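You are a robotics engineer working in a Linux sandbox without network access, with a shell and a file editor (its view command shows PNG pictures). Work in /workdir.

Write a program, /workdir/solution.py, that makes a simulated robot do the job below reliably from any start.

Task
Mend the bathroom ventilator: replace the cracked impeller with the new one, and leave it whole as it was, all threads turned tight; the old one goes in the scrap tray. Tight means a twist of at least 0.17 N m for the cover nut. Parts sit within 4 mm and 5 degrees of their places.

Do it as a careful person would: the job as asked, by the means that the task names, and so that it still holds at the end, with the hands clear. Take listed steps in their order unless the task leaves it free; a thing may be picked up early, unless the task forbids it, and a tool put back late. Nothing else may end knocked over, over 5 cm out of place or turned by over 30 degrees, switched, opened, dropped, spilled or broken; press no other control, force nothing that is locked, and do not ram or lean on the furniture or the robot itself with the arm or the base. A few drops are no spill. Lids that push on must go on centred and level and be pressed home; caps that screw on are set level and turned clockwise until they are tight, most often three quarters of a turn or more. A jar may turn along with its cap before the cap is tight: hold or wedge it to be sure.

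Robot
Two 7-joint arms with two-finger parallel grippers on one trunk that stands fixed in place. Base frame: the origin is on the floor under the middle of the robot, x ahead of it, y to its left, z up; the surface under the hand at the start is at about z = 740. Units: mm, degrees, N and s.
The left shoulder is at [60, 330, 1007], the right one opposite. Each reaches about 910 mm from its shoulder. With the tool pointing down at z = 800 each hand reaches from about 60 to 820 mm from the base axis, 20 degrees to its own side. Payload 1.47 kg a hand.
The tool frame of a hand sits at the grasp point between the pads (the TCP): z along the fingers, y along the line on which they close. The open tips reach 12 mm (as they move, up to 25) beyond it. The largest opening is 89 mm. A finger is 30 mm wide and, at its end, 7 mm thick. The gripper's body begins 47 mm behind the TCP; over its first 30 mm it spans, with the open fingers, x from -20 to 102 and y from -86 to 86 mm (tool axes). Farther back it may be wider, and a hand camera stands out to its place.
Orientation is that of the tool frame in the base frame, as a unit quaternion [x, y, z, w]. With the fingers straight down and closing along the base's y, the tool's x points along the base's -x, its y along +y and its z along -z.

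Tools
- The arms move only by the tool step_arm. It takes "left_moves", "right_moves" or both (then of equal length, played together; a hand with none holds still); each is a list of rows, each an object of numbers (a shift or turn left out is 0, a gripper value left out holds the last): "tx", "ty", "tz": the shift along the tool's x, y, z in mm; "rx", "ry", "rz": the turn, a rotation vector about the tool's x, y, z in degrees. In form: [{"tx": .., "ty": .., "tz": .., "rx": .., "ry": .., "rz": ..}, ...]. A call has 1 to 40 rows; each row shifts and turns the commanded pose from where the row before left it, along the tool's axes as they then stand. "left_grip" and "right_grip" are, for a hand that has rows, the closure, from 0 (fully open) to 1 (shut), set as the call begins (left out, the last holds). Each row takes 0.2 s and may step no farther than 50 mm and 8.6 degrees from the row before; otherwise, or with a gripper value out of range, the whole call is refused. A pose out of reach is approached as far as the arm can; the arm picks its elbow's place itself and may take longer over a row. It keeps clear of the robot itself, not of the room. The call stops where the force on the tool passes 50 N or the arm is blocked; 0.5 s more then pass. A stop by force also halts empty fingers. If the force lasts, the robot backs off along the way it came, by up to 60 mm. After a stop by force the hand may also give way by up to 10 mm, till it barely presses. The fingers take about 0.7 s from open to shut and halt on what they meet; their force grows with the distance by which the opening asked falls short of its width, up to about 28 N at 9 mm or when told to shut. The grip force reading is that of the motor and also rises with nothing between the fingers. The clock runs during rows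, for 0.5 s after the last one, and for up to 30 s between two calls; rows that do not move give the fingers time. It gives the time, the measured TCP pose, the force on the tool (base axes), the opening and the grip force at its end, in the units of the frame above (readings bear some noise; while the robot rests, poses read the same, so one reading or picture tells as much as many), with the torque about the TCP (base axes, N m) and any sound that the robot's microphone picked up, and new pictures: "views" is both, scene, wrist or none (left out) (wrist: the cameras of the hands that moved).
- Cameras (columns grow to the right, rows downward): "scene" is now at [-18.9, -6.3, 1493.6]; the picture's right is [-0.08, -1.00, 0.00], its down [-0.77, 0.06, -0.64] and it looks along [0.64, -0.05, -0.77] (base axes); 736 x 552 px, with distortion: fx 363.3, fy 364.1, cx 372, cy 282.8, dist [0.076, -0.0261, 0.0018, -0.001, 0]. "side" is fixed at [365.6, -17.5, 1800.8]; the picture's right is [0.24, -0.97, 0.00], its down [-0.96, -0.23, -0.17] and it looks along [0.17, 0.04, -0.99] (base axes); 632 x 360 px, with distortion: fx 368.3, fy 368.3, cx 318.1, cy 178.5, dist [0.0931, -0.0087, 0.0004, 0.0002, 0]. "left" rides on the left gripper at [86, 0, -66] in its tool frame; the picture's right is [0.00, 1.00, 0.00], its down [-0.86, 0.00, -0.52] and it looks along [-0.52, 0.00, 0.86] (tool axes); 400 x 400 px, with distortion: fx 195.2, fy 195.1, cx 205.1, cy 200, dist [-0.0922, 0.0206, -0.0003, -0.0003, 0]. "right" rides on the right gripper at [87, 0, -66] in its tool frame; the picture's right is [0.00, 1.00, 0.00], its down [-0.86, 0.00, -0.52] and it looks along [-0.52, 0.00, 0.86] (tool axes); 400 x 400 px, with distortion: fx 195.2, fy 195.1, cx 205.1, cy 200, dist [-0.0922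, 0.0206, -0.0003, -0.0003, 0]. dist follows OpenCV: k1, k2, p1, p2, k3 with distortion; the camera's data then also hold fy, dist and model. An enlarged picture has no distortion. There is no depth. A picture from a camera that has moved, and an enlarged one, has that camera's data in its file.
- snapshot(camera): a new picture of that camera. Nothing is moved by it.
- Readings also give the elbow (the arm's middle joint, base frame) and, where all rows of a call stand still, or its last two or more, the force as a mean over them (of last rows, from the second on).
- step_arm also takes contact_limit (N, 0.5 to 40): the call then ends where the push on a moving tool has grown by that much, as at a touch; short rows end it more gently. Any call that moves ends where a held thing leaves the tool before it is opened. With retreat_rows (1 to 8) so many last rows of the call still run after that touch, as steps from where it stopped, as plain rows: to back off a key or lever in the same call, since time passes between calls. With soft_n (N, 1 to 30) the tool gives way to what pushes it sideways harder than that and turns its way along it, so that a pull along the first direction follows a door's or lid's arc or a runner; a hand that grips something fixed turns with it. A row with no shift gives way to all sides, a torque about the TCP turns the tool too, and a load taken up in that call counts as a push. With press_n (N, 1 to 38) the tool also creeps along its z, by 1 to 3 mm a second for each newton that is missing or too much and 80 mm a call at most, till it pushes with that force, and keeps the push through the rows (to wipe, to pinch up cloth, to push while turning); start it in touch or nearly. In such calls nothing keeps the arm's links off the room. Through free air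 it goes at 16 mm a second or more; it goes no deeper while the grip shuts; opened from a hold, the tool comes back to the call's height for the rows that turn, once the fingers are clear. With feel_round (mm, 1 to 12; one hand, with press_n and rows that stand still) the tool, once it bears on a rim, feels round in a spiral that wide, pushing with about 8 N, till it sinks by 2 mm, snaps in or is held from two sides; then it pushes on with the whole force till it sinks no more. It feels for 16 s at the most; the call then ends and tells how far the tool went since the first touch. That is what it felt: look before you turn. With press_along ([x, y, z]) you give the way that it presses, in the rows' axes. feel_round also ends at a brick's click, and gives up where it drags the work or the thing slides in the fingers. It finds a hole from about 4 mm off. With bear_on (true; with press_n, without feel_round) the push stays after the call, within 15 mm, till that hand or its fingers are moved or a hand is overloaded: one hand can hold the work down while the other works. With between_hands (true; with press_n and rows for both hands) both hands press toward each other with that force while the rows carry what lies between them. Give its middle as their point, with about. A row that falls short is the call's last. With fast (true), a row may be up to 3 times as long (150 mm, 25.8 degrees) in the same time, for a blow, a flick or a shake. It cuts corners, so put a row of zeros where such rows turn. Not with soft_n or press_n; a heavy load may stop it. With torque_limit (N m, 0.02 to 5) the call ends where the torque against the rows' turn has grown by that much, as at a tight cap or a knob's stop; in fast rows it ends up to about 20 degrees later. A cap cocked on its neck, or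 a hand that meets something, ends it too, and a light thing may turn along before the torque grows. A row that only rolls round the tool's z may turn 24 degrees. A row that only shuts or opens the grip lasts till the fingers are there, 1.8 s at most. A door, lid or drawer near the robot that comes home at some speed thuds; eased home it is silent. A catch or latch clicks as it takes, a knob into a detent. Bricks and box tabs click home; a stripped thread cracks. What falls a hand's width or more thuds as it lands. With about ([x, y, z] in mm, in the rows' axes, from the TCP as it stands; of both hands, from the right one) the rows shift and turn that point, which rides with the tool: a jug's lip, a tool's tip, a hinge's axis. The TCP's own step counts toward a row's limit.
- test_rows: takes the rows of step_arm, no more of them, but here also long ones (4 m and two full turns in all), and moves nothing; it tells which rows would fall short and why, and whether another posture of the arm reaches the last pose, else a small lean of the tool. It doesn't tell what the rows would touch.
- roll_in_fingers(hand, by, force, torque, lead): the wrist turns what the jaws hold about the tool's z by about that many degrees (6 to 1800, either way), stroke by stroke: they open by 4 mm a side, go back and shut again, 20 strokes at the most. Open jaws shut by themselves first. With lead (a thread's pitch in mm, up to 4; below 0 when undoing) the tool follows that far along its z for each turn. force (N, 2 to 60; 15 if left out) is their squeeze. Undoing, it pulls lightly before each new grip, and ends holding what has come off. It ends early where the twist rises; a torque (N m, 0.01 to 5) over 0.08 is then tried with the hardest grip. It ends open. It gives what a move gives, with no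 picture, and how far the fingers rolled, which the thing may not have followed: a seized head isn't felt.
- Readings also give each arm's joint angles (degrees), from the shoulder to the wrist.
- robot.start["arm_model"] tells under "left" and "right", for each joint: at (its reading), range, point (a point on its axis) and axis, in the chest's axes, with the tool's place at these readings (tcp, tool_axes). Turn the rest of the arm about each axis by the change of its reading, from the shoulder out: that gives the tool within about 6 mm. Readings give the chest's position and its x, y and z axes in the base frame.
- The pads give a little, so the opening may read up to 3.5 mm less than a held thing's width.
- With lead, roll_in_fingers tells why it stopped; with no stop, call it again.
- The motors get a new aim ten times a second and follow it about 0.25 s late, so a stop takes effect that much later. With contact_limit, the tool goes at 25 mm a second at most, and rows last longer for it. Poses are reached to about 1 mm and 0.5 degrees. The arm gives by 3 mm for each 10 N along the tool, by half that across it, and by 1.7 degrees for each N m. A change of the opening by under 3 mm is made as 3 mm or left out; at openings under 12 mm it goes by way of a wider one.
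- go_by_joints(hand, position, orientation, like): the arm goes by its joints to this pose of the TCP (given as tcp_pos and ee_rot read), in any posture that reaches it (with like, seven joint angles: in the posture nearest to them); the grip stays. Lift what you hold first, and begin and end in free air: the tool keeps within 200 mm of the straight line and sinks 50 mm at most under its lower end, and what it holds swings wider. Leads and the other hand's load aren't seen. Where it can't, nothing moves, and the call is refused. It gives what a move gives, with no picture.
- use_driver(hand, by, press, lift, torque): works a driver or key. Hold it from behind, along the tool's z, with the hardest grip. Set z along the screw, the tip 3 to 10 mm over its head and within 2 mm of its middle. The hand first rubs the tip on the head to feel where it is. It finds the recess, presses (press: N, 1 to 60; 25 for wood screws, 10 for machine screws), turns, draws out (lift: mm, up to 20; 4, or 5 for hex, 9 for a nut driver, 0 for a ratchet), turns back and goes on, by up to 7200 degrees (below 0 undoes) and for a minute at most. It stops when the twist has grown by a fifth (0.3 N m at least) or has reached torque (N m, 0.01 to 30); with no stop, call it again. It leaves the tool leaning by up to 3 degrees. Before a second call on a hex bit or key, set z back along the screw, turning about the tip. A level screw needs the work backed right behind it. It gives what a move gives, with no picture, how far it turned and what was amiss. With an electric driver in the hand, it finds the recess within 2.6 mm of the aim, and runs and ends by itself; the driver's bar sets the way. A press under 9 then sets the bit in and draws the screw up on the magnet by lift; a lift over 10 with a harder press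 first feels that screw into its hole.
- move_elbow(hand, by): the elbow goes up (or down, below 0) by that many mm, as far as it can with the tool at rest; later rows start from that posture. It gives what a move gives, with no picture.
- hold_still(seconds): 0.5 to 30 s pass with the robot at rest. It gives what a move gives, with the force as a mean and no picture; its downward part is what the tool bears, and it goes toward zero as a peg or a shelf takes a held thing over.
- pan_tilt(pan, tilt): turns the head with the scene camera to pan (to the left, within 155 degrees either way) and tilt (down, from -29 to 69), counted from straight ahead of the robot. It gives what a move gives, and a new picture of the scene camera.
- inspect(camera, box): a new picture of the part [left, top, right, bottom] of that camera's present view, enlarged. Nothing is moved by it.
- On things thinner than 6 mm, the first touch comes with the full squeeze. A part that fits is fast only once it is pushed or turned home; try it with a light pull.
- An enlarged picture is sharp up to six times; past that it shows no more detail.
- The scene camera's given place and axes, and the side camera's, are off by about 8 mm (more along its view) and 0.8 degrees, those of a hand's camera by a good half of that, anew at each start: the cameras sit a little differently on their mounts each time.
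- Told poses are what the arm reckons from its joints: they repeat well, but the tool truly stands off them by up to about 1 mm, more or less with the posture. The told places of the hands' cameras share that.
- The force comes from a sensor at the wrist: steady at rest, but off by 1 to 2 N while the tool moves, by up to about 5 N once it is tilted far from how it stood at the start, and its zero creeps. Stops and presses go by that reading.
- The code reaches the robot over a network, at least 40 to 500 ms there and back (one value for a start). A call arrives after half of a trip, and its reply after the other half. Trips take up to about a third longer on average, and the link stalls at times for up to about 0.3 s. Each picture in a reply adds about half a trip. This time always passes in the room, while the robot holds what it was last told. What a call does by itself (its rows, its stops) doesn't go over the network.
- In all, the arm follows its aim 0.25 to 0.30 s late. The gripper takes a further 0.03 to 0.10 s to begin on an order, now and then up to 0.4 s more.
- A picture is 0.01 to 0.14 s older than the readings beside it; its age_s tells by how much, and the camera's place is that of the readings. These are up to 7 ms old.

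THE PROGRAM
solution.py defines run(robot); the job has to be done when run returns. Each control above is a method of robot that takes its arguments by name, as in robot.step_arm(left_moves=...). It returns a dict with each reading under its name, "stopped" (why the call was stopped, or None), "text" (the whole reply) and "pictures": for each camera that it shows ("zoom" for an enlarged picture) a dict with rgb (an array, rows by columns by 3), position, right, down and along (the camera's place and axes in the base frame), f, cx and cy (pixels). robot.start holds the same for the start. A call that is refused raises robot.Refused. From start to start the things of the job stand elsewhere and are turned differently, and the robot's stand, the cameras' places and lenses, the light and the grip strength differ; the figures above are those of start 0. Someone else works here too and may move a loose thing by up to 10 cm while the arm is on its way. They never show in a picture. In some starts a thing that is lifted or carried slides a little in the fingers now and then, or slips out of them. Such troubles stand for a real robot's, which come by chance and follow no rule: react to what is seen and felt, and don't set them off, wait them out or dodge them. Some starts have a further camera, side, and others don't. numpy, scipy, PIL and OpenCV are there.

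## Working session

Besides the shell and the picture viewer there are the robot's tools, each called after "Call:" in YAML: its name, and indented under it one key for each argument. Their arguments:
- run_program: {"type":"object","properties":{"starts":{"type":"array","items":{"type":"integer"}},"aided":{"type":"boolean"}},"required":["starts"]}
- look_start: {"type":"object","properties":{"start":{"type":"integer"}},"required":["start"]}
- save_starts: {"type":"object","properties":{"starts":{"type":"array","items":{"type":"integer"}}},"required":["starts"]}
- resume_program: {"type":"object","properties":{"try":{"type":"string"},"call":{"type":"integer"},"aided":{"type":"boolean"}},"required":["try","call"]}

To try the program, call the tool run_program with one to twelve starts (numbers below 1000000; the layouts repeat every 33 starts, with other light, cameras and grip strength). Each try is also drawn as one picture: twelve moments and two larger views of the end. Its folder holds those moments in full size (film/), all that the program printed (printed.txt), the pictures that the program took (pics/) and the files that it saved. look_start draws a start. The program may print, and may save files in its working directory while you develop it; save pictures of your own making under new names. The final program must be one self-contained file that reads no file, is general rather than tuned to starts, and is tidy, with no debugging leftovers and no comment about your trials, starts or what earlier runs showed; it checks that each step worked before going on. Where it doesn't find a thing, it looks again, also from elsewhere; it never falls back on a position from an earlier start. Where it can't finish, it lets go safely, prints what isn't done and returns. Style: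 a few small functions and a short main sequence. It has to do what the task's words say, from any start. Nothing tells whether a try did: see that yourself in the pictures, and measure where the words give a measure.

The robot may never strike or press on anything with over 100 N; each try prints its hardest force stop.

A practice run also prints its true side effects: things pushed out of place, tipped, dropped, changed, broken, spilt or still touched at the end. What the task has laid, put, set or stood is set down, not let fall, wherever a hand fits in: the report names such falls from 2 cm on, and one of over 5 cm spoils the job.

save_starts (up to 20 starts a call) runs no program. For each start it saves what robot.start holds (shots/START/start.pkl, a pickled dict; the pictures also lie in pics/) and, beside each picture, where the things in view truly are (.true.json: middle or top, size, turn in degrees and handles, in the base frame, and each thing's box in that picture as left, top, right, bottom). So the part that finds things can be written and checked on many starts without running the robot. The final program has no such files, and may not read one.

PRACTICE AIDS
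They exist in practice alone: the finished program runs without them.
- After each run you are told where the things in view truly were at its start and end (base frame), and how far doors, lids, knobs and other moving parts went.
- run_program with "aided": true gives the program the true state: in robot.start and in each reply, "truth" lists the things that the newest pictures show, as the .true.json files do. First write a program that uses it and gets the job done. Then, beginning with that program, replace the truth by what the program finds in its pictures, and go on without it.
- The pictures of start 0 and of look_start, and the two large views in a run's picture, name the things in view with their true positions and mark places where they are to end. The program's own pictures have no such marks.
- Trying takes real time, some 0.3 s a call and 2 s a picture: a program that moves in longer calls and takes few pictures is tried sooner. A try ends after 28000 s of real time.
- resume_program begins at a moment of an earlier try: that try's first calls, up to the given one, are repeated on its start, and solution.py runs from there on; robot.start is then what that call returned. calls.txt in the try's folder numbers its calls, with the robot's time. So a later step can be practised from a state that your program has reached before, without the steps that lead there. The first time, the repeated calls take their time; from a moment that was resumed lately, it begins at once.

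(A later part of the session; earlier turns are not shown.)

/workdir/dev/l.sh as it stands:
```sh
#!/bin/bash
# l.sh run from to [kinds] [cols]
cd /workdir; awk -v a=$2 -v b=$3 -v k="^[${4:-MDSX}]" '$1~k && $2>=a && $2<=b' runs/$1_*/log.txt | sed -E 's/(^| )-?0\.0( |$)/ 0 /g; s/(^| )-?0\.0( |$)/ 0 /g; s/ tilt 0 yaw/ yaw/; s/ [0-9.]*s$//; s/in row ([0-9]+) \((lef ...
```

View /workdir/runs/017_start14/film.png

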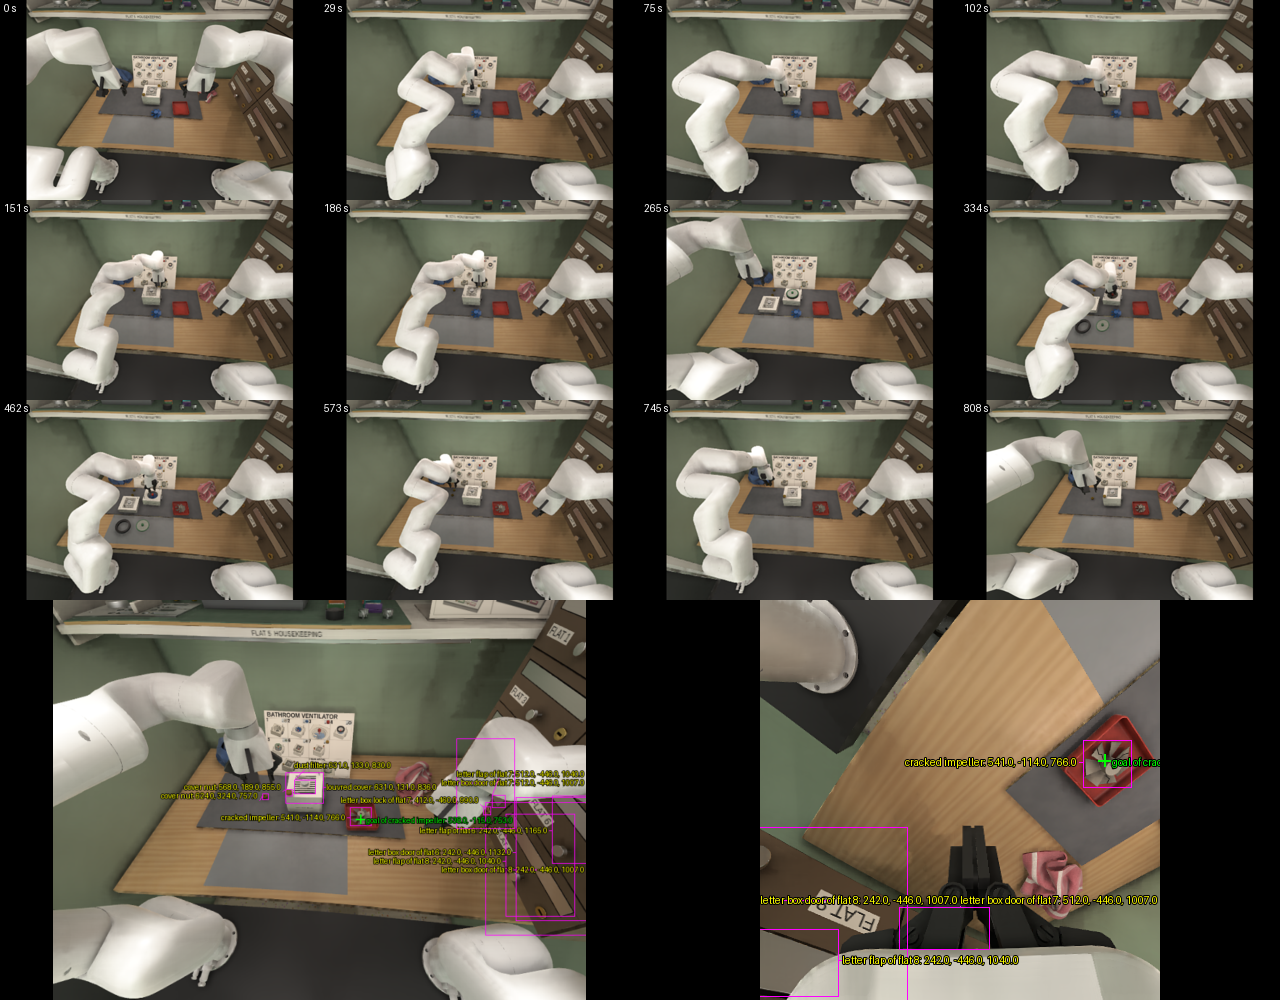

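```bash
cd /workdir && dev/l.sh 017 305 430 MDSX 175 | sed -E 's/\|q [-0-9 ]+//'
```

```text
M 305 548 l sight/travel @ 645.4 293.5 900.2 -92.3 0.1 0.1 |e 0 -1.0 1.2 0 |F 0.1 0 -1.5 |T -0.02 |w 34.0 
D 306 housing 0.99 639.4 134.9 749.0 -2.2 0 0 |d 0.3 0.3 0 0 0 0 |free 0 0.1 0.2 0 0 0.1 |true 639 129 807 yaw -92.0 err 0.4 5.9 -28.0
M 307 550 l put_on/travel @ 640.6 134.1 854.8 -92.4 0.2 0.2 |e 1.2 -0.8 0.8 -0.2 |F 0.2 0.2 -0.9 |T -0.03 |w 34.0 
D 308 cover 0.62 638.5 134.9 854.8 -92.4 0.2 0.2 |d -2.1 0.8 0 0 0 0 |free 0.7 0.3 -1.7 0 -0.1 0.1 |true 639 135 880 yaw -93.0 err -0.6 0.1 1.8
M 309 552 l put_on/check_hold @ 638.7 135.7 853.5 -92.2 -0.4 0.1 |e -0.7 0.8 -0.5 0 |F 0.3 0 -1.5 |T -0.02 |w 34.0 
M 310 555 l put_on/lower @ 639.9 135.0 830.1 -92.2 0.3 -0.3 |e 0.5 0 26.1 0 |F 0.2 0.2 -0.4 |T -0.01 |w 34.0 r11 force   
M 311 556 l put_on @ 638.2 134.9 853.8 -92.2 -0.4 -0.1 |e -1.2 0 -0.2 0 |F -0.3 0 -1.7 |T -0.03 |w 34.0 
X 311 the cover did not go into its seat
M 312 558 l sight/travel @ 644.9 294.3 898.4 -91.9 0.3 0 |e -0.7 -0.5 -0.6 0.3 |F 0.1 -0.1 -1.7 |T -0.01 |w 34.0 
D 313 housing 0.98 639.4 135.0 749.0 -2.2 0 0 |d 0 0.1 0 0 0 0 |free 0 -0.3 0.5 0 0.1 -0.3 |true 639 129 807 yaw -92.0 err 0.4 6.0 -28.0
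M 314 561 l put_on/travel @ 640.0 136.0 854.8 -92.2 -0.2 0.2 |e 0.6 1.0 0.8 0 |F 0.1 0 -1.5 |T -0.02 |w 34.0 
D 315 cover 0.84 641.9 135.9 854.8 -92.4 -0.2 0.2 |d 1.9 -0.1 0 -0.1 0 0 |free -0.1 0 0.2 0 0 0.2 |true 642 136 882 yaw -92.0 err -0.2 -0.2 -0.2
M 316 563 l put_on/check_hold @ 639.5 135.0 853.3 -92.4 -0.2 0.2 |e 0.1 0 -0.7 -0.2 |F 0 0.1 -1.4 |T -0.02 |w 34.0 
M 317 567 l put_on/lower @ 639.6 134.4 809.1 -91.9 0.3 0 |e 0.2 -0.5 5.1 0.3 |F -0.1 0.2 -0.4 |T -0.02 |w 34.0 r16 force   
M 318 568 l put_on/release @ 639.0 134.2 809.2 -91.9 0.3 0 |e -0.6 -0.2 0.1 0 |F 0.3 0.2 -0.4 |T -0.02 |w 50.0 
M 319 569 l put_on/release @ 638.9 135.2 859.3 -91.9 0.3 0 |e -0.7 0.8 0.2 0 |F 0.2 0 -1.0 |T -0.03 |w 50.0 
D 320 cover 0.92 639.3 134.1 809.0 -91.9 0 0 |d -0.1 -0.9 0 0.3 0 0 |free 0 -0.1 0.3 0 0.1 0.1 |true 639 134 836 yaw -92.0 err 0.3 0.1 0
S 320 put_on ['near cover nut'] real 805
M 321 573 l locate/travel @ 731.1 331.4 799.2 0.1 -0.1 0.2 |e 1.2 -0.3 0.2 -0.2 |F -0.1 0.1 0.1 |T -0.03 |w 40.9 
D 322 near cover nut 0.65 729.4 331.8 749.0 0.3 0 0 |d -0.6 0.1 0 0 0 0 |free -0.9 -0.3 -0.4 0 -2.2 -1.0 |true 730 332 757 yaw 82.0 err -0.6 -0.2 0
M 323 575 l straddle/travel @ 728.9 331.5 769.0 0.6 -0.1 -0.2 |e -0.4 -0.3 0.5 0.2 |F 0 0.2 -1.0 |T -0.02 |w 40.9 
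M 324 578 l straddle/lower @ 729.3 331.5 748.7 0.1 -0.1 0.3 |e 0 -0.3 -0.3 -0.2 |F 0.1 0.2 -0.4 |T -0.03 |w 40.9 
M 325 580 l pick_up/grasp @ 729.3 332.2 749.3 0.6 0.3 -0.2 |e -0.1 0.4 0.3 0.2 |F -0.6 0.1 0.2 |T -0.02 |w 24.5 
M 326 582 l pick_up/lift @ 728.7 332.4 774.1 0.6 0.3 -0.2 |e -0.7 0.6 0.1 0.2 |F 0 0 -1.0 |T -0.02 |w 24.5 
M 327 583 l pick_up/lift @ 729.8 331.8 884.5 0.1 -0.1 0 |e 0.5 0 0.5 -0.2 |F 0.1 0.1 -0.3 |T -0.02 |w 24.5 
M 328 585 l sight/travel @ 584.9 135.4 898.4 -2.1 -0.1 -0.2 |e 0.6 -0.8 -0.6 0.1 |F 0.1 0 -1.0 |T -0.04 |w 24.5 
D 329 cover 0.95 639.7 133.9 809.0 -91.9 0 0 |d 0.4 -0.2 0 0 0 0 |free 0 0 0 0 -0.3 0.1 |true 639 134 836 yaw -92.0 err 0.7 -0.1 0
M 330 587 l put_on/travel @ 581.0 194.1 892.2 -2.2 -0.1 0.3 |e -1.1 -0.3 0.2 -0.3 |F -0.1 -0.3 -0.9 |T -0.02 |w 24.5 
D 331 near cover nut 0.70 581.3 194.0 892.2 -2.2 -0.1 0.3 |d 0.3 0 0 0 0 0 |free -2.5 0.2 -1.7 0 -1.7 0.5 |true 582 195 900 yaw 79.0 err -0.7 -1.0 0.2
M 332 588 l put_on/check_hold @ 582.7 195.0 891.9 -1.6 0.3 -0.2 |e 0.6 0.6 -0.1 0.3 |F -0.2 0.2 -1.2 |T -0.04 |w 24.5 
M 333 592 l put_on/lower @ 582.4 195.6 853.1 -2.1 -0.1 0.3 |e 0.3 1.2 11.1 -0.1 |F 0.1 0.9 0.1 |T 0.00 |w 24.5 r15 force   
M 334 593 l put_on/release @ 582.3 194.5 853.2 -2.1 -0.1 0.3 |e -0.1 -1.1 0.1 0 |F 0.1 0.2 -0.4 |T -0.02 |w 40.3 
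M 335 594 l put_on/release @ 582.3 195.0 902.9 -1.9 -0.1 0.3 |e -0.1 -0.6 -0.2 0.1 |F -0.1 0 -0.6 |T -0.02 |w 40.3 
D 336 near cover nut 0.57 581.7 195.4 853.0 -1.9 0 0 |d -0.3 1.0 0 0 0 0 |free -0.4 0.2 0 0 -1.9 0.9 |true 582 196 861 yaw 77.0 err -0.3 -0.6 0
S 336 tighten ['near cover nut'] real 830
M 337 596 l sight/travel @ 585.0 133.6 899.2 -0.2 0 0.1 |e 0.3 -0.2 0.2 -0.2 |F 0.2 0.3 -0.5 |T -0.02 |w 40.3 
D 338 cover 0.91 639.8 133.5 809.0 -91.9 0 0 |d 0.1 -0.4 0 0 0 0 |free 0 0 0 0 -0.3 0.1 |true 639 134 836 yaw -92.0 err 0.8 -0.5 0
M 339 597 l locate/travel @ 581.4 193.4 902.9 0 -0.1 -0.5 |e -0.7 -0.6 -0.1 0 |F 0 0.1 -0.4 |T -0.02 |w 40.3 
D 340 near cover nut 0.59 581.9 195.2 853.0 0 0 0 |d -0.3 1.2 0 0 0 0 |free -0.4 0.1 0 0 -1.8 0.5 |true 582 196 861 yaw 77.0 err -0.1 -0.8 0
M 341 598 l straddle/travel @ 582.4 196.4 872.5 0.1 0.1 0.2 |e 0.5 1.2 0 0.1 |F -0.5 0 -0.8 |T -0.03 |w 40.3 
M 342 600 l straddle/lower @ 581.2 194.5 853.0 0 0.1 -0.2 |e -0.7 -0.7 0 0 |F -0.1 0.2 -0.4 |T -0.02 |w 40.3 
M 343 602 l tighten/strokes @ 582.2 195.3 853.6 140.8 -0.2 -0.1 |e 0.3 0 0.6 0.3 |F 0 0.6 -0.3 |T -0.03 |w 36.4 
D 344 cover 0.77 639.0 134.7 809.0 -91.3 0 0 |d -0.8 1.2 0 0.6 0 0 |free 0.8 -1.2 -1.0 -0.7 0.1 -0.2 |true 639 134 836 yaw -92.0 err 0 0.7 0
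M 345 604 l tighten/strokes @ 579.6 194.9 852.3 140.4 -0.1 0 |e -0.7 -0.9 -0.7 -0.1 |F 0 0.1 -0.4 |T -0.02 |w 36.4 
M 346 607 l tighten @ 579.9 195.4 852.5 -170.0 0.2 0 |e -0.5 -0.4 0.4 -0.5 |F -3.9 -1.0 2.4 |T -0.01 |w 24.5 
M 347 611 l tighten/strokes @ 580.5 196.5 851.7 140.8 0.3 0 |e 0.1 0.7 -0.4 0.3 |F 0 -0.1 -0.5 |T -0.03 |w 36.4 
D 348 cover 0.75 638.5 134.9 809.0 -90.9 0 0 |d -0.5 0.2 0 0.4 0 0 |free 0.6 -0.9 -0.7 -0.7 0.1 -0.2 |true 639 134 836 yaw -92.0 err -0.5 0.9 0
M 349 613 l tighten/strokes @ 579.8 194.6 852.7 140.0 0 0.4 |e 0.3 -1.0 0.6 -0.5 |F 0 0.3 -0.7 |T -0.03 |w 36.4 
M 350 616 l tighten @ 578.4 195.2 851.6 -169.7 -0.1 0.1 |e -1.1 -0.5 0.3 -0.2 |F -2.1 -2.3 2.4 |T 0.00 |w 24.8 
M 351 621 l tighten/strokes @ 578.9 196.5 850.8 140.5 0 -0.3 |e -0.6 0.9 -0.5 0 |F -0.1 -0.1 -0.6 |T -0.02 |w 36.4 
D 352 cover 0.66 637.9 135.1 809.0 -90.7 0 0 |d -0.6 0.2 0 0.2 0 0 |free 0.4 -0.9 -0.7 -0.3 0.1 -0.2 |true 638 135 836 yaw -91.0 err -0.1 0.1 0
M 353 622 l tighten/strokes @ 578.6 195.4 851.2 140.4 0.1 -0.2 |e 0 -0.3 -0.1 -0.1 |F -0.1 0.2 -0.5 |T -0.02 |w 36.4 
M 354 625 l tighten @ 578.9 195.4 850.8 -169.6 0 0.1 |e 0.2 -0.2 0.4 -0.1 |F 0.3 -0.3 2.0 |T -0.04 |w 23.6 
M 355 629 l tighten/strokes @ 578.4 195.4 849.6 140.3 -0.3 0.2 |e -0.2 -0.2 -0.8 -0.2 |F -0.3 0 -0.5 |T -0.02 |w 36.7 
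D 356 cover 0.76 637.7 135.1 809.0 -90.7 0 0 |d -0.1 -0.1 0 0.1 0 0 |free 0.5 -1.0 -0.7 -0.4 0.1 -0.2 |true 638 135 836 yaw -91.0 err -0.3 0.1 0
M 357 630 l tighten/strokes @ 578.5 195.7 850.7 140.7 0.1 0 |e 0 0.2 0.3 0.3 |F -0.2 0 -0.6 |T -0.02 |w 36.7 
M 358 634 l tighten @ 578.6 195.2 850.1 -169.7 0 -0.1 |e 0.2 -0.4 0.5 -0.2 |F 0.6 0.1 2.1 |T 0.00 |w 24.8 
M 359 638 l tighten/strokes @ 578.5 195.7 848.9 140.4 0.1 0.1 |e 0.1 0.2 -0.7 -0.1 |F 0.4 -0.1 -0.3 |T -0.01 |w 36.7 
D 360 cover 0.67 637.5 135.3 809.0 -90.7 0 0 |d -0.2 0.2 0 0 0 0 |free 0.4 -0.9 -0.7 -0.3 0.1 -0.3 |true 638 135 836 yaw -91.0 err -0.5 0.3 0
M 361 639 l tighten/strokes @ 578.5 195.5 850.1 140.1 0.2 0.2 |e 0.2 -0.2 0.5 -0.3 |F 0 0 -0.6 |T -0.02 |w 36.7 
M 362 642 l tighten @ 579.4 195.6 849.1 -169.7 -0.7 -0.1 |e 1.2 -0.2 0.4 -0.1 |F 3.3 -0.6 -0.4 |T 0.02 |w 23.9 
M 363 646 l tighten/strokes @ 578.7 196.6 848.0 140.8 -0.1 -0.3 |e 0.5 0.8 -0.7 0.4 |F 0 0 -0.5 |T -0.02 |w 36.7 
D 364 cover 0.78 637.3 135.5 809.0 -90.5 0 0 |d -0.2 0.2 0 0.2 0 0 |free 0.7 -1.2 -0.9 -0.6 0.1 -0.2 |true 638 135 836 yaw -91.0 err -0.7 0.5 0
M 365 648 l tighten/strokes @ 577.0 194.7 848.5 140.3 0.1 0 |e -0.9 -1.1 -0.2 -0.2 |F 0 -0.1 -0.8 |T -0.02 |w 36.7 
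M 366 651 l tighten @ 577.4 195.2 848.1 -170.0 0.1 0.2 |e -0.5 -0.6 0.3 -0.5 |F -2.5 -1.4 1.6 |T -0.01 |w 24.8 
M 367 655 l tighten/strokes @ 578.3 196.1 847.9 140.8 -0.2 -0.2 |e 0.5 0.3 0.1 0.4 |F 0 0 -0.5 |T -0.03 |w 36.4 
D 368 cover 0.68 637.1 135.4 809.0 -90.2 0 0 |d -0.1 -0.1 0 0.3 0 0 |free 0.6 -1.0 -0.8 -0.6 0.1 -0.2 |true 637 135 836 yaw -91.0 err 0.1 0.4 0
M 369 656 l tighten/strokes @ 576.9 195.5 847.7 140.4 0.2 0.3 |e -0.5 0.1 -0.1 -0.1 |F 0 0 -0.7 |T -0.01 |w 36.4 
M 370 660 l tighten @ 577.5 195.2 846.8 -169.8 -0.5 -0.1 |e 0.1 -0.2 -0.2 -0.3 |F 0.8 -1.4 1.5 |T -0.02 |w 23.9 
M 371 664 l tighten/strokes @ 578.0 195.3 845.6 140.5 -0.2 -0.3 |e 0.6 0 -1.4 0.1 |F 0.1 0.1 -0.6 |T -0.02 |w 36.7 
D 372 cover 0.59 637.3 135.3 809.0 -90.4 0 0 |d 0.1 -0.1 0 -0.2 0 0 |free 0.3 -0.7 -0.5 -0.4 0.1 -0.2 |true 637 135 836 yaw -91.0 err 0.3 0.3 0
M 373 665 l tighten/strokes @ 577.8 195.0 847.7 140.1 0.2 0.1 |e 0.1 -0.4 0.7 -0.3 |F 0.1 0.1 -0.7 |T -0.02 |w 36.7 
M 374 668 l tighten @ 577.5 195.2 846.5 -169.3 -0.2 0.1 |e -0.2 -0.3 -0.5 0.3 |F 0.5 -1.8 -0.5 |T 0.26 |w 24.8 
M 375 672 l tighten/strokes @ 577.4 195.5 847.5 140.7 -0.1 0.2 |e -0.3 0 0.5 0.3 |F 0.3 -0.3 -0.4 |T -0.03 |w 36.4 
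D 376 cover 0.69 636.8 135.9 809.0 -90.2 0 0 |d -0.5 0.6 0 0.2 0 0 |free 0.7 -1.1 -0.9 -0.6 0.1 -0.2 |true 637 135 836 yaw -91.0 err -0.2 0.9 0
M 377 673 l tighten/strokes @ 577.3 196.1 846.0 140.0 0 -0.4 |e 0.3 0.2 -1.0 -0.4 |F 0 -0.1 -0.7 |T -0.02 |w 36.4 
M 378 677 l tighten @ 577.1 195.0 847.5 -169.6 -0.2 0.1 |e 0.1 -0.9 0.5 0 |F 2.0 -1.2 -0.6 |T 0.16 |w 24.8 
M 379 681 l tighten/strokes @ 576.7 196.7 847.4 140.6 0 0.1 |e -0.3 0.8 0.4 0.1 |F 0.2 0.3 -0.7 |T -0.03 |w 36.4 
D 380 cover 0.69 636.5 135.8 809.0 -90.1 0 0 |d -0.3 -0.1 0 0.1 0 0 |free 0.7 -1.2 -0.9 -0.5 0.1 -0.3 |true 637 135 836 yaw -90.0 err -0.5 0.8 0
M 381 682 l tighten/strokes @ 576.9 195.0 847.3 140.4 0 0.1 |e 0.3 -0.7 0.3 -0.1 |F 0.1 0 -0.7 |T -0.02 |w 36.4 
M 382 685 l tighten @ 576.5 194.9 846.8 -169.4 0.2 0 |e -0.1 -0.8 -0.2 0.1 |F 2.9 -1.9 -0.7 |T 0.26 |w 24.8 
M 383 689 l tighten/strokes @ 576.6 196.4 847.0 140.6 -0.1 -0.1 |e 0 0.7 0 0.2 |F 0.7 0.1 -0.7 |T -0.03 |w 36.4 
D 384 cover 0.54 632.1 133.1 809.0 -86.2 0 0 |d -4.4 -2.7 0 4.0 0 0 |free 4.5 0.9 -1.0 -4.5 0.1 -0.3 |true 636 135 836 yaw -91.0 err -3.9 -1.9 0
M 385 690 l tighten/strokes @ 569.2 190.1 847.1 140.3 0.1 0.1 |e 1.0 1.3 0.1 -0.2 |F 3.3 2.2 -1.5 |T -0.04 |w 37.3 
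M 386 694 l tighten @ 566.7 187.7 846.4 -169.3 0.1 -0.1 |e -1.5 -1.0 -0.6 0.2 |F 0 1.5 -0.9 |T 0.22 |w 24.8 
M 387 695 l strokes/release @ 567.0 186.9 846.3 -169.9 0 -0.1 |e -1.2 -1.9 -0.7 -0.3 |F 0 0.4 -0.7 |T -0.02 |w 40.3 
M 388 696 l strokes/release @ 566.9 187.4 886.1 -169.8 0 -0.1 |e -1.3 -1.4 -0.9 -0.2 |F 0.2 0.5 -0.8 |T -0.02 |w 40.3 
X 388 the near cover nut does not follow its thread
M 389 701 l sight/travel @ 577.1 132.6 898.6 0 -0.1 -0.1 |e 0.1 -0.5 -0.4 0 |F 0.3 0.5 -0.8 |T -0.02 |w 40.3 
D 390 cover 0.92 631.2 130.9 809.0 -87.0 0 0 |d -0.9 -2.2 0 -0.9 0 0 |free 0 0 -0.1 0 0 0.1 |true 631 131 836 yaw -87.0 err 0.2 -0.1 0
M 391 702 l locate/travel @ 567.4 187.3 896.4 -0.2 -0.1 -0.1 |e -0.7 -0.2 -0.6 -0.2 |F 0.1 -0.5 -1.0 |T -0.03 |w 40.3 
D 392 near cover nut 0.61 568.4 187.9 847.0 0 0 0 |d 0.2 0.4 0 0 0 0 |free -0.8 0.2 -0.8 0 -1.0 0.5 |true 568 188 855 yaw 24.0 err 0.4 -0.1 0
M 393 704 l straddle/travel @ 569.6 189.0 867.4 0.5 0 0.5 |e 1.2 1.1 0.9 0.5 |F -0.1 0.1 -1.1 |T -0.02 |w 40.3 
M 394 706 l straddle/lower @ 567.9 187.3 846.9 -0.1 0 0 |e -0.5 -0.6 -0.1 -0.1 |F 0.1 0 -0.4 |T -0.03 |w 40.3 
M 395 708 l tighten/strokes @ 568.4 186.9 847.1 139.1 -0.4 -0.2 |e 0 -1.0 0.1 -0.2 |F 0.1 0.2 -1.0 |T -0.03 |w 36.4 
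D 396 cover 0.58 631.0 131.5 809.0 -87.0 0 0 |d -0.2 0.6 0 0 0 0 |free 0.4 -0.5 -0.5 -0.2 0 -0.2 |true 631 131 836 yaw -87.0 err 0 0.5 0
M 397 709 l tighten/strokes @ 568.0 188.7 847.0 139.5 0 0.3 |e -0.2 0.2 0 0.1 |F 0.2 0.1 -0.8 |T -0.02 |w 36.4 
M 398 713 l tighten @ 568.1 188.4 846.5 -14.6 -0.1 0.1 |e -0.1 -0.1 -0.5 156.0 |F -0.3 0.2 -0.8 |T -0.10 |w 23.9 r8 torque grew by the amount asked; the comm 
M 399 715 l tighten/strokes @ 568.4 188.7 847.4 139.8 -0.3 -0.2 |e 0.2 0.2 0.4 0.3 |F -0.1 0.2 -0.8 |T -0.02 |w 36.7 
D 400 cover 0.69 630.7 131.9 809.0 -87.0 0 0 |d -0.4 0.3 0 0 0 0 |free 0.9 -0.9 -0.7 -0.5 0 -0.1 |true 631 131 836 yaw -87.0 err -0.3 0.9 0
M 401 716 l tighten/strokes @ 568.1 188.4 847.1 139.5 0.1 0 |e 0.3 -0.3 0.1 0.1 |F 0 0.1 -0.9 |T -0.02 |w 36.7 
M 402 717 l tighten @ 568.1 188.6 847.1 139.4 0 0.1 |e 0.3 -0.2 0.1 0 |F 3.4 -1.0 -0.8 |T -0.04 |w 24.5 
M 403 719 l tighten @ 567.5 189.3 847.0 129.8 0.2 0.1 |e -0.3 0.6 0 40.4 |F -0.3 0.2 -0.4 |T -0.11 |w 23.9 r4 torque grew by the amount asked; the comm 
M 404 720 l tighten/release @ 567.5 189.3 846.9 129.9 0.2 0.1 |e 0 0 -0.1 0.1 |F 0.1 0.4 -0.9 |T -0.02 |w 40.0 
M 405 721 l tighten/release @ 567.2 189.8 897.5 129.9 0.2 0.1 |e -0.3 0.5 0.5 0.1 |F 0.1 0.5 -1.0 |T -0.02 |w 40.0 
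D 406 near cover nut 0.60 569.1 188.6 847.0 3.0 0 0 |d 1.3 -0.2 0 0 0 0 |free 0.1 -0.4 -0.4 0 -0.8 -0.5 |true 568 189 855 yaw 24.0 err 1.1 -0.4 0
S 406 put_on ['far cover nut'] real 992
M 407 729 l square_up/travel @ 420.0 219.2 1050.5 -159.6 -0.1 0.2 |e 0 -0.8 0.5 0.4 |F 0.3 0 -0.8 |T -0.02 |w 40.0 
M 409 737 l locate/travel @ 661.5 332.8 800.8 -0.1 0 0.3 |e -0.7 0.5 1.8 0 |F 0.1 0.3 -1.1 |T -0.01 |w 40.0 
D 410 far cover nut 0.67 662.7 332.9 749.0 -0.1 0 0 |d 0.5 0.6 0 0 0 0 |free -0.7 0.2 -1.2 0 0.4 0.7 |true 663 333 757 yaw 75.0 err -0.3 -0.1 0
M 411 738 l straddle/travel @ 662.8 333.3 768.9 -0.1 0.2 -0.2 |e 0.1 0.4 0.4 0 |F 0.2 0.4 -1.0 |T -0.01 |w 40.0 
M 412 740 l straddle/lower @ 663.0 332.8 748.8 -0.1 -0.2 0.3 |e 0.3 -0.1 -0.2 0 |F 0.3 0.1 -0.7 |T -0.01 |w 40.0 
M 413 742 l pick_up/grasp @ 663.1 332.7 749.0 -0.1 -0.2 -0.2 |e 0.4 -0.2 0 0 |F 0.4 0.3 -0.8 |T -0.01 |w 23.9 
M 414 744 l pick_up/lift @ 663.0 332.5 775.2 -0.1 0.2 -0.2 |e 0.3 -0.4 1.2 0 |F 0.2 0.1 -1.2 |T -0.02 |w 23.9 
M 415 745 l pick_up/lift @ 662.2 333.5 883.5 -0.1 0 -0.2 |e -0.5 0.6 -0.5 0 |F 0.4 0.2 -0.9 |T -0.03 |w 23.9 
M 416 748 l sight/travel @ 575.1 128.5 898.7 2.8 -0.2 0.2 |e -0.7 -0.4 -0.3 -0.3 |F 0.3 0.2 -1.3 |T -0.02 |w 23.9 
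D 417 cover 0.90 631.1 130.9 809.0 -87.2 0 0 |d 0.4 -1.0 0 -0.3 0 0 |free 0.1 0.1 0.5 0 -0.2 0.1 |true 631 131 836 yaw -87.0 err 0.1 -0.1 0
M 418 750 l put_on/travel @ 692.5 74.4 891.0 2.9 -0.1 -0.1 |e 0.4 0.4 -1.0 0.1 |F 0.4 0.3 -1.7 |T -0.03 |w 23.6 
D 419 far cover nut 0.71 691.6 73.5 891.0 2.9 -0.1 -0.1 |d -1.0 -1.0 0 0 0 0 |free -0.9 0.1 -0.9 0 1.0 0.3 |true 693 74 899 tilt 2 yaw 76.0 err -1.4 -0.5 0
M 420 751 l put_on/check_hold @ 692.0 73.3 893.0 2.9 0 -0.2 |e -0.1 -0.7 1.0 0.1 |F 0.2 0.2 -1.5 |T -0.02 |w 23.6 
M 421 754 l put_on/lower @ 692.9 74.1 865.0 2.9 0.1 0.3 |e 0.8 0 23.0 0.1 |F 0.1 0.3 -0.5 |T -0.02 |w 23.6 r12 force   
M 422 755 l put_on @ 691.9 75.0 891.5 2.9 0.1 0.3 |e -0.2 0.9 -0.5 0.1 |F 0.3 0.2 -1.6 |T -0.03 |w 23.6 
X 422 the far cover nut did not go into its seat
M 423 757 l sight/travel @ 575.6 128.0 899.3 2.7 -0.1 -0.3 |e -0.6 -0.2 0.3 0 |F 0.5 0.3 -1.2 |T -0.03 |w 23.6 
D 424 cover 0.90 631.2 131.1 809.0 -87.2 0 0 |d 0.1 0.2 0 0 0 0 |free 0.1 0 0.4 0 -0.2 0.1 |true 631 131 836 yaw -87.0 err 0.2 0.1 0
M 425 759 l put_on/travel @ 693.2 74.3 891.5 2.9 0 0.1 |e 1.0 0 -0.5 0.1 |F 0.4 0.5 -1.5 |T -0.02 |w 23.6 
D 426 far cover nut 0.70 692.9 74.6 891.5 2.9 0 0.1 |d -0.3 0.4 0 0 0 0 |free -0.7 0 -0.7 0 1.0 0.3 |true 694 76 900 tilt 2 yaw 76.0 err -1.1 -1.4 -0.5
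M 427 760 l put_on/check_hold @ 692.0 74.7 892.9 2.9 0.1 0 |e -0.2 0.4 0.9 0.1 |F 0.3 0.2 -1.2 |T -0.02 |w 23.6 
M 428 763 l put_on/lower @ 692.8 73.5 864.8 2.9 0.1 0 |e 0.6 -0.8 22.8 0.1 |F 0.2 0.2 -0.6 |T -0.02 |w 23.6 r12 force   
M 429 765 l put_on @ 691.6 75.3 891.5 2.3 -0.3 0 |e -0.7 1.0 -0.5 -0.5 |F 0.1 0 -1.5 |T -0.03 |w 23.6 
X 429 the far cover nut did not go into its seat
M 430 766 l sight/travel @ 576.2 127.6 898.9 2.7 0.1 0.1 |e 0 -0.8 -0.1 -0.1 |F 0 0.2 -1.1 |T -0.02 |w 23.6 
```

```bash
cd /workdir && cat > dev/noise.py <<'E'
import re,numpy as np,glob,sys
rows=[]
for l in open(glob.glob('runs/%s_*/log.txt'%sys.argv[1])[0]):
    if l[0]=='M' and l.split()[3]=='l':
        e=np.array(re.search(r'\|e ([^|]*)',l).group(1).split(),float);who=l.split()[4];stop='in row' in l
        rows.append((int(l.split()[1]),who,e,stop))
# chains of consecutive resynced free moves
free=lambda r:(not r[3]) and r[1].split('/')[-1] in('travel','lower','check_hold') and abs(r[2]).max()<4
ch=[];c=[]
for r in rows:
    if free(r): c.append(r)
    else:
        if len(c)>1: ch.append(c)
        c=[]
A=np.array([a[2] for c in ch for a in c[:-1]]);B=np.array([a[2] for c in ch for a in c[1:]])
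print('n',len(A),'sd',B.std(0).round(2),'slope',((A*B).sum(0)/(A*A).sum(0)).round(2))
for kind in('lower','check_hold','travel'):
    P=[(a[2],b[2]) for c in ch for a,b in zip(c,c[1:]) if b[1].endswith(kind)];A,B=np.array(P).transpose(1,0,2)
    print(kind,len(A),'sd before',A.std(0).round(2),'after',B.std(0).round(2),'slope',((A*B).sum(0)/(A*A).sum(0)).round(2))
for c in ch:
    if len(c)>4: print(c[0][0],np.cumsum([a[2][0] for a in c]).round(1),np.cumsum([a[2][1] for a in c]).round(1))
E
python3 dev/noise.py 017; dev/l.sh 017 15 66 MD 150 | sed -E 's/\|q [-0-9 ]+//' | head -50
```

```text
n 96 sd [0.71 0.63 0.7  0.19] slope [-0.46 -0.26 -0.24 -0.39]
lower 17 sd before [0.62 0.58 0.47 0.14] after [0.56 0.43 0.49 0.13] slope [-0.61 -0.58 -0.51 -0.49]
check_hold 19 sd before [1.05 0.55 0.74 0.17] after [0.65 0.45 0.49 0.18] slope [-0.43 -0.23 -0.31 -0.29]
travel 60 sd before [0.68 0.85 0.78 0.22] after [0.77 0.72 0.8  0.2 ] slope [-0.45 -0.22 -0.19 -0.39]
2 [ 1.1  0.9  0.1  0.5  0.6  0.6  0.  -0.2 -0.5 -0.6 -0.5 -0.4] [-0.4  0.4 -1.4 -1.2 -1.2 -1.1 -1.7 -1.5 -2.4 -1.7 -1.9 -1.6]
66 [-0.5 -0.8 -1.  -1.4 -0.6] [0.9 0.8 1.3 0.9 0.9]
116 [-0.5 -0.9 -0.7 -1.1 -1. ] [-2.  -2.7 -2.9 -2.4 -3. ]
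133 [-0.7  1.4  0.   0.5  0.7] [-0.6  0.3  0.6  0.7  0.2]
150 [2.3 2.2 2.8 3.  2.8] [0.2 0.9 0.5 0.6 0.5]
167 [ 0.1  0.7  0.6  0.  -0.2] [-0.5  1.  -0.2 -1.6 -0.4]
191 [1.1 1.2 1.2 1.1 1.3] [-2.8 -1.9 -1.1 -1.4 -1.7]
210 [-0.4  0.  -0.3 -0.5 -1.1  0.2] [-0.3 -1.9 -0.9 -2.7 -2.9 -2.7]
278 [ 0.2  0.2  0.3 -0.3 -0.2] [ 0.3 -0.9 -0.7 -0.5 -0.5]
D 15 cover 0.90 644.8 138.9 809.0 -89.5 0 0 |d -0.2 -1.6 0 0.2 0 0 |free 0.1 0.5 1.4 -0.1 -0.2 -0.3 |true 645 140 836 yaw -90.0 err -0.2 -1.1 0
M 16 37 l free_place/travel @ 434.9 290.2 1090.9 -161.1 -0.4 -0.1 |e -0.2 0.2 0.9 0 |F -0.2 0 -0.2 |T -0.02 |w 88.7 
M 18 42 l sight/travel @ 589.9 139.0 898.1 0.5 -0.3 0 |e -0.3 -0.9 -0.9 0.5 |F -0.3 -0.1 -0.3 |T -0.02 |w 88.7 
D 19 cover 0.88 645.6 139.8 809.0 -90.0 0 0 |d 0.4 -0.2 0 -0.1 0 0 |free -0.1 0 -0.2 0 -0.1 0.2 |true 645 140 836 yaw -90.0 err 0.6 -0.2 0
M 20 43 l locate/travel @ 586.4 199.4 896.9 -0.3 -0.1 -0.1 |e -0.1 0.7 -0.1 -0.3 |F -0.3 0.1 -0.3 |T -0.02 |w 40.9 
D 21 near cover nut 0.65 585.9 198.3 847.0 0 0 0 |d -0.7 -0.4 0 0 0 0 |free -0.4 0.1 -0.3 0 -0.8 0.3 |true 586 199 855 yaw -90.0 err -0.1 -0.7 0
M 22 44 l straddle/travel @ 586.0 198.1 866.3 0.1 0.2 0 |e 0.1 -0.2 -0.2 0.1 |F -0.4 -0.1 -0.1 |T -0.01 |w 40.9 
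M 23 47 l straddle/lower @ 586.0 198.6 847.3 0 0.1 0 |e 0.1 0.3 0.3 0 |F -0.4 0.1 -0.2 |T -0.01 |w 40.9 
M 24 49 l unscrew/strokes @ 585.9 198.7 847.3 -169.4 0 -0.2 |e 0 0.4 0.3 -0.4 |F -0.3 0.2 -0.2 |T -0.01 |w 36.7 
D 25 cover 0.79 645.6 140.0 809.0 -89.9 0 0 |d 0 0.3 0 0.1 0 0 |free -0.2 0 0 -0.1 0.2 -0.1 |true 645 140 836 yaw -90.0 err 0.6 0 0
M 26 50 l unscrew/strokes @ 585.9 198.4 847.2 -168.6 0 0.3 |e 0.1 0 0.2 0.4 |F -0.3 0 0 |T -0.02 |w 36.7 
M 27 54 l pick_up/unscrew @ 585.5 198.6 847.9 140.8 0.1 -0.1 |e -0.3 0.1 0 -0.1 |F -0.6 1.3 -1.4 |T -0.03 |w 23.9 
M 28 58 l unscrew/strokes @ 585.6 198.3 848.3 -169.2 0 0.1 |e -0.2 -0.1 0.4 -0.2 |F -0.1 -0.2 -0.1 |T 0.00 |w 36.7 
D 29 cover 0.80 645.5 140.0 809.0 -89.8 0 0 |d -0.1 -0.1 0 0.1 0 0 |free -0.4 0.1 0.3 0 0 -0.1 |true 645 140 836 yaw -90.0 err 0.5 0 0
M 30 59 l unscrew/strokes @ 585.6 198.1 848.2 -169.2 0 0.1 |e 0.1 -0.1 0.3 -0.2 |F -0.2 0 -0.5 |T -0.01 |w 36.7 
M 31 62 l pick_up/unscrew @ 585.5 198.5 848.5 141.5 0.3 0 |e 0 0.2 -0.2 0.5 |F -0.6 0.3 -0.6 |T -0.03 |w 24.8 
M 32 66 l unscrew/strokes @ 585.3 198.2 849.2 -169.1 0 -0.3 |e -0.2 -0.1 0.5 0 |F 0.1 0.2 -0.1 |T -0.01 |w 36.4 
D 33 cover 0.79 645.4 139.8 809.0 -89.7 0 0 |d 0 -0.2 0 0.1 0 0 |free -0.1 0.1 0.1 -0.1 0.1 0 |true 645 140 836 yaw -90.0 err 0.4 -0.2 0
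M 34 67 l unscrew/strokes @ 585.4 198.0 848.1 -168.7 0 -0.3 |e 0 -0.1 -0.6 0.3 |F 0 0 -0.1 |T -0.01 |w 36.4 
M 35 71 l pick_up/unscrew @ 586.0 197.8 849.1 141.0 -0.1 0.2 |e 0.6 -0.2 -0.5 0.1 |F 0.1 -1.0 -0.3 |T -0.03 |w 24.5 
M 36 75 l unscrew/strokes @ 585.9 197.8 850.3 -169.2 0.1 0.3 |e 0.5 -0.2 0.7 -0.1 |F 0 -0.2 -0.3 |T -0.01 |w 36.4 
D 37 cover 0.78 645.0 140.1 809.0 -89.6 0 0 |d -0.4 0.3 0 0 0 0 |free -0.2 0.1 0.1 -0.1 0.1 -0.1 |true 645 140 836 yaw -90.0 err 0 0.1 0
M 38 76 l unscrew/strokes @ 584.9 197.9 849.5 -169.0 0.1 0.3 |e -0.1 -0.3 -0.1 0.1 |F -0.1 0.3 -0.1 |T -0.01 |w 36.4 
M 39 80 l pick_up/unscrew @ 584.7 198.9 850.3 140.8 -0.2 -0.2 |e -0.2 0.7 -0.1 -0.1 |F 0.8 -0.1 -3.0 |T -0.01 |w 24.5 
M 40 84 l unscrew/strokes @ 585.2 198.8 852.0 -169.3 -0.4 -0.3 |e 0.3 0.5 1.6 -0.2 |F 0 0.1 -0.3 |T -0.01 |w 36.0 
D 41 cover 0.76 644.8 140.6 809.0 -89.6 0 0 |d -0.3 0.5 0 0.1 0 0 |free -0.1 0 0 -0.1 0.1 -0.1 |true 644 140 836 yaw -90.0 err 0.8 0.6 0
M 42 86 l unscrew/strokes @ 584.0 198.8 849.7 -168.8 0.2 0.1 |e -0.6 0.1 -0.7 0.3 |F -0.3 0 0 |T -0.02 |w 36.0 
M 43 89 l pick_up/unscrew @ 583.4 198.8 850.6 141.2 0 0 |e -1.2 0.1 -0.7 0.3 |F -3.4 1.8 -0.2 |T -0.05 |w 24.8 
M 44 93 l unscrew/strokes @ 584.7 198.7 851.8 -169.3 -0.1 0 |e 0 0 0.5 -0.3 |F -0.1 -0.1 -0.1 |T -0.01 |w 36.7 
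D 45 cover 0.78 644.1 140.3 809.0 -89.2 0 0 |d -0.7 -0.3 0 0.3 0 0 |free -0.2 0.1 0.2 0 0.1 0 |true 644 140 836 yaw -89.0 err 0.1 0.3 0
M 46 94 l unscrew/strokes @ 583.6 197.5 851.5 -169.1 -0.1 0 |e -0.1 -0.6 0.2 0 |F -0.1 -0.1 -0.2 |T -0.02 |w 36.7 
M 47 98 l pick_up/unscrew @ 583.5 199.0 852.0 141.6 -0.1 0 |e -0.2 0.9 -0.2 0.6 |F -0.5 -0.3 -0.3 |T -0.01 |w 23.9 
M 48 102 l unscrew/strokes @ 584.1 199.0 852.2 -168.7 0.2 0 |e 0.5 0.9 0 0.4 |F 0.2 0.4 -0.3 |T -0.03 |w 36.7 
D 49 cover 0.78 644.2 140.6 809.0 -89.3 0 0 |d 0.1 0.2 0 0 0 0 |free -0.1 0.1 0.1 -0.1 0.2 0 |true 643 140 836 yaw -89.0 err 1.2 0.6 0
M 50 103 l unscrew/strokes @ 583.3 198.6 852.5 -169.2 0 -0.1 |e -0.4 0.2 0.3 -0.1 |F -0.2 0.2 -0.2 |T -0.01 |w 36.7 
M 51 106 l pick_up/unscrew @ 583.2 199.0 853.0 141.1 0 -0.1 |e -0.5 0.7 0 0.2 |F -3.3 2.7 0.8 |T -0.03 |w 24.8 
M 52 108 l pick_up/unscrew @ 583.2 199.1 853.0 141.4 0.1 -0.1 |e -0.5 0.7 -6.0 0.5 |F -0.3 1.1 -0.5 |T 0.01 |w 24.8 r3 force  w 
M 53 111 l unscrew/strokes @ 584.0 197.0 853.6 -169.7 -0.2 0.2 |e 0.3 -1.4 0.6 -0.6 |F -0.1 0.1 -0.4 |T -0.01 |w 36.4 
D 54 cover 0.78 643.8 140.4 809.0 -89.2 0 0 |d -0.3 -0.2 0 0.1 0 0 |free -0.2 0.1 0.1 -0.1 0.1 0 |true 643 140 836 yaw -89.0 err 0.8 0.4 0
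M 55 112 l unscrew/strokes @ 583.5 198.7 852.7 -168.9 0.5 0.1 |e 0.2 0.7 -0.3 0.2 |F -0.1 0 -0.3 |T -0.02 |w 36.4 
M 56 116 l pick_up/unscrew @ 583.7 198.3 853.0 141.0 0 -0.4 |e 0.4 0.3 0 0.1 |F -0.4 1.3 -0.4 |T -0.02 |w 24.8 
M 57 118 l pick_up/unscrew @ 583.3 198.3 859.3 141.0 -0.1 -0.4 |e -0.1 0.2 0.3 0.1 |F -0.2 0.1 -0.5 |T -0.01 |w 24.8 
M 58 120 l pick_up/lift @ 583.1 197.8 884.3 141.0 -0.1 -0.4 |e -0.3 -0.3 0.3 0.1 |F -0.4 0 -0.6 |T -0.02 |w 24.8 
M 59 120 l pick_up/lift @ 584.1 198.3 883.6 141.1 0 0.4 |e 0.8 0.2 -0.4 0.2 |F -0.2 0 -0.8 |T -0.02 |w 24.8 
M 60 125 l set_down/travel @ 729.0 331.7 785.0 -0.2 0.3 0.1 |e -0.2 -0.3 1.0 -0.2 |F -0.5 -0.1 -0.6 |T -0.02 |w 24.8 
D 61 near cover nut 0.72 728.4 330.9 785.0 -0.2 0.3 0.1 |d -0.6 -0.8 0 0 0 0 |free -1.5 0.3 -1.2 0 -0.6 1.2 |true 729 332 793 tilt 1 yaw 82.0 err -0.7
M 62 127 l set_down/check_hold @ 729.6 331.8 784.2 -0.2 -0.1 0.1 |e 0.5 -0.1 0.2 -0.2 |F -0.1 0 -0.8 |T -0.02 |w 24.8 
M 63 130 l set_down/lower @ 730.0 331.7 748.8 0.3 -0.1 0 |e 0.8 -0.2 19.8 0.3 |F -0.2 -0.2 -0.4 |T -0.02 |w 24.8 r14 force   
M 64 131 l set_down/release @ 728.9 331.4 748.9 0.3 -0.1 0 |e -1.1 -0.3 0.1 0 |F -0.1 -0.1 -0.1 |T -0.02 |w 40.3 
M 65 133 l set_down/release @ 728.9 332.5 798.3 0.3 -0.1 0.1 |e -1.1 0.8 -0.5 0 |F 0.2 0 0 |T -0.01 |w 40.3 
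```

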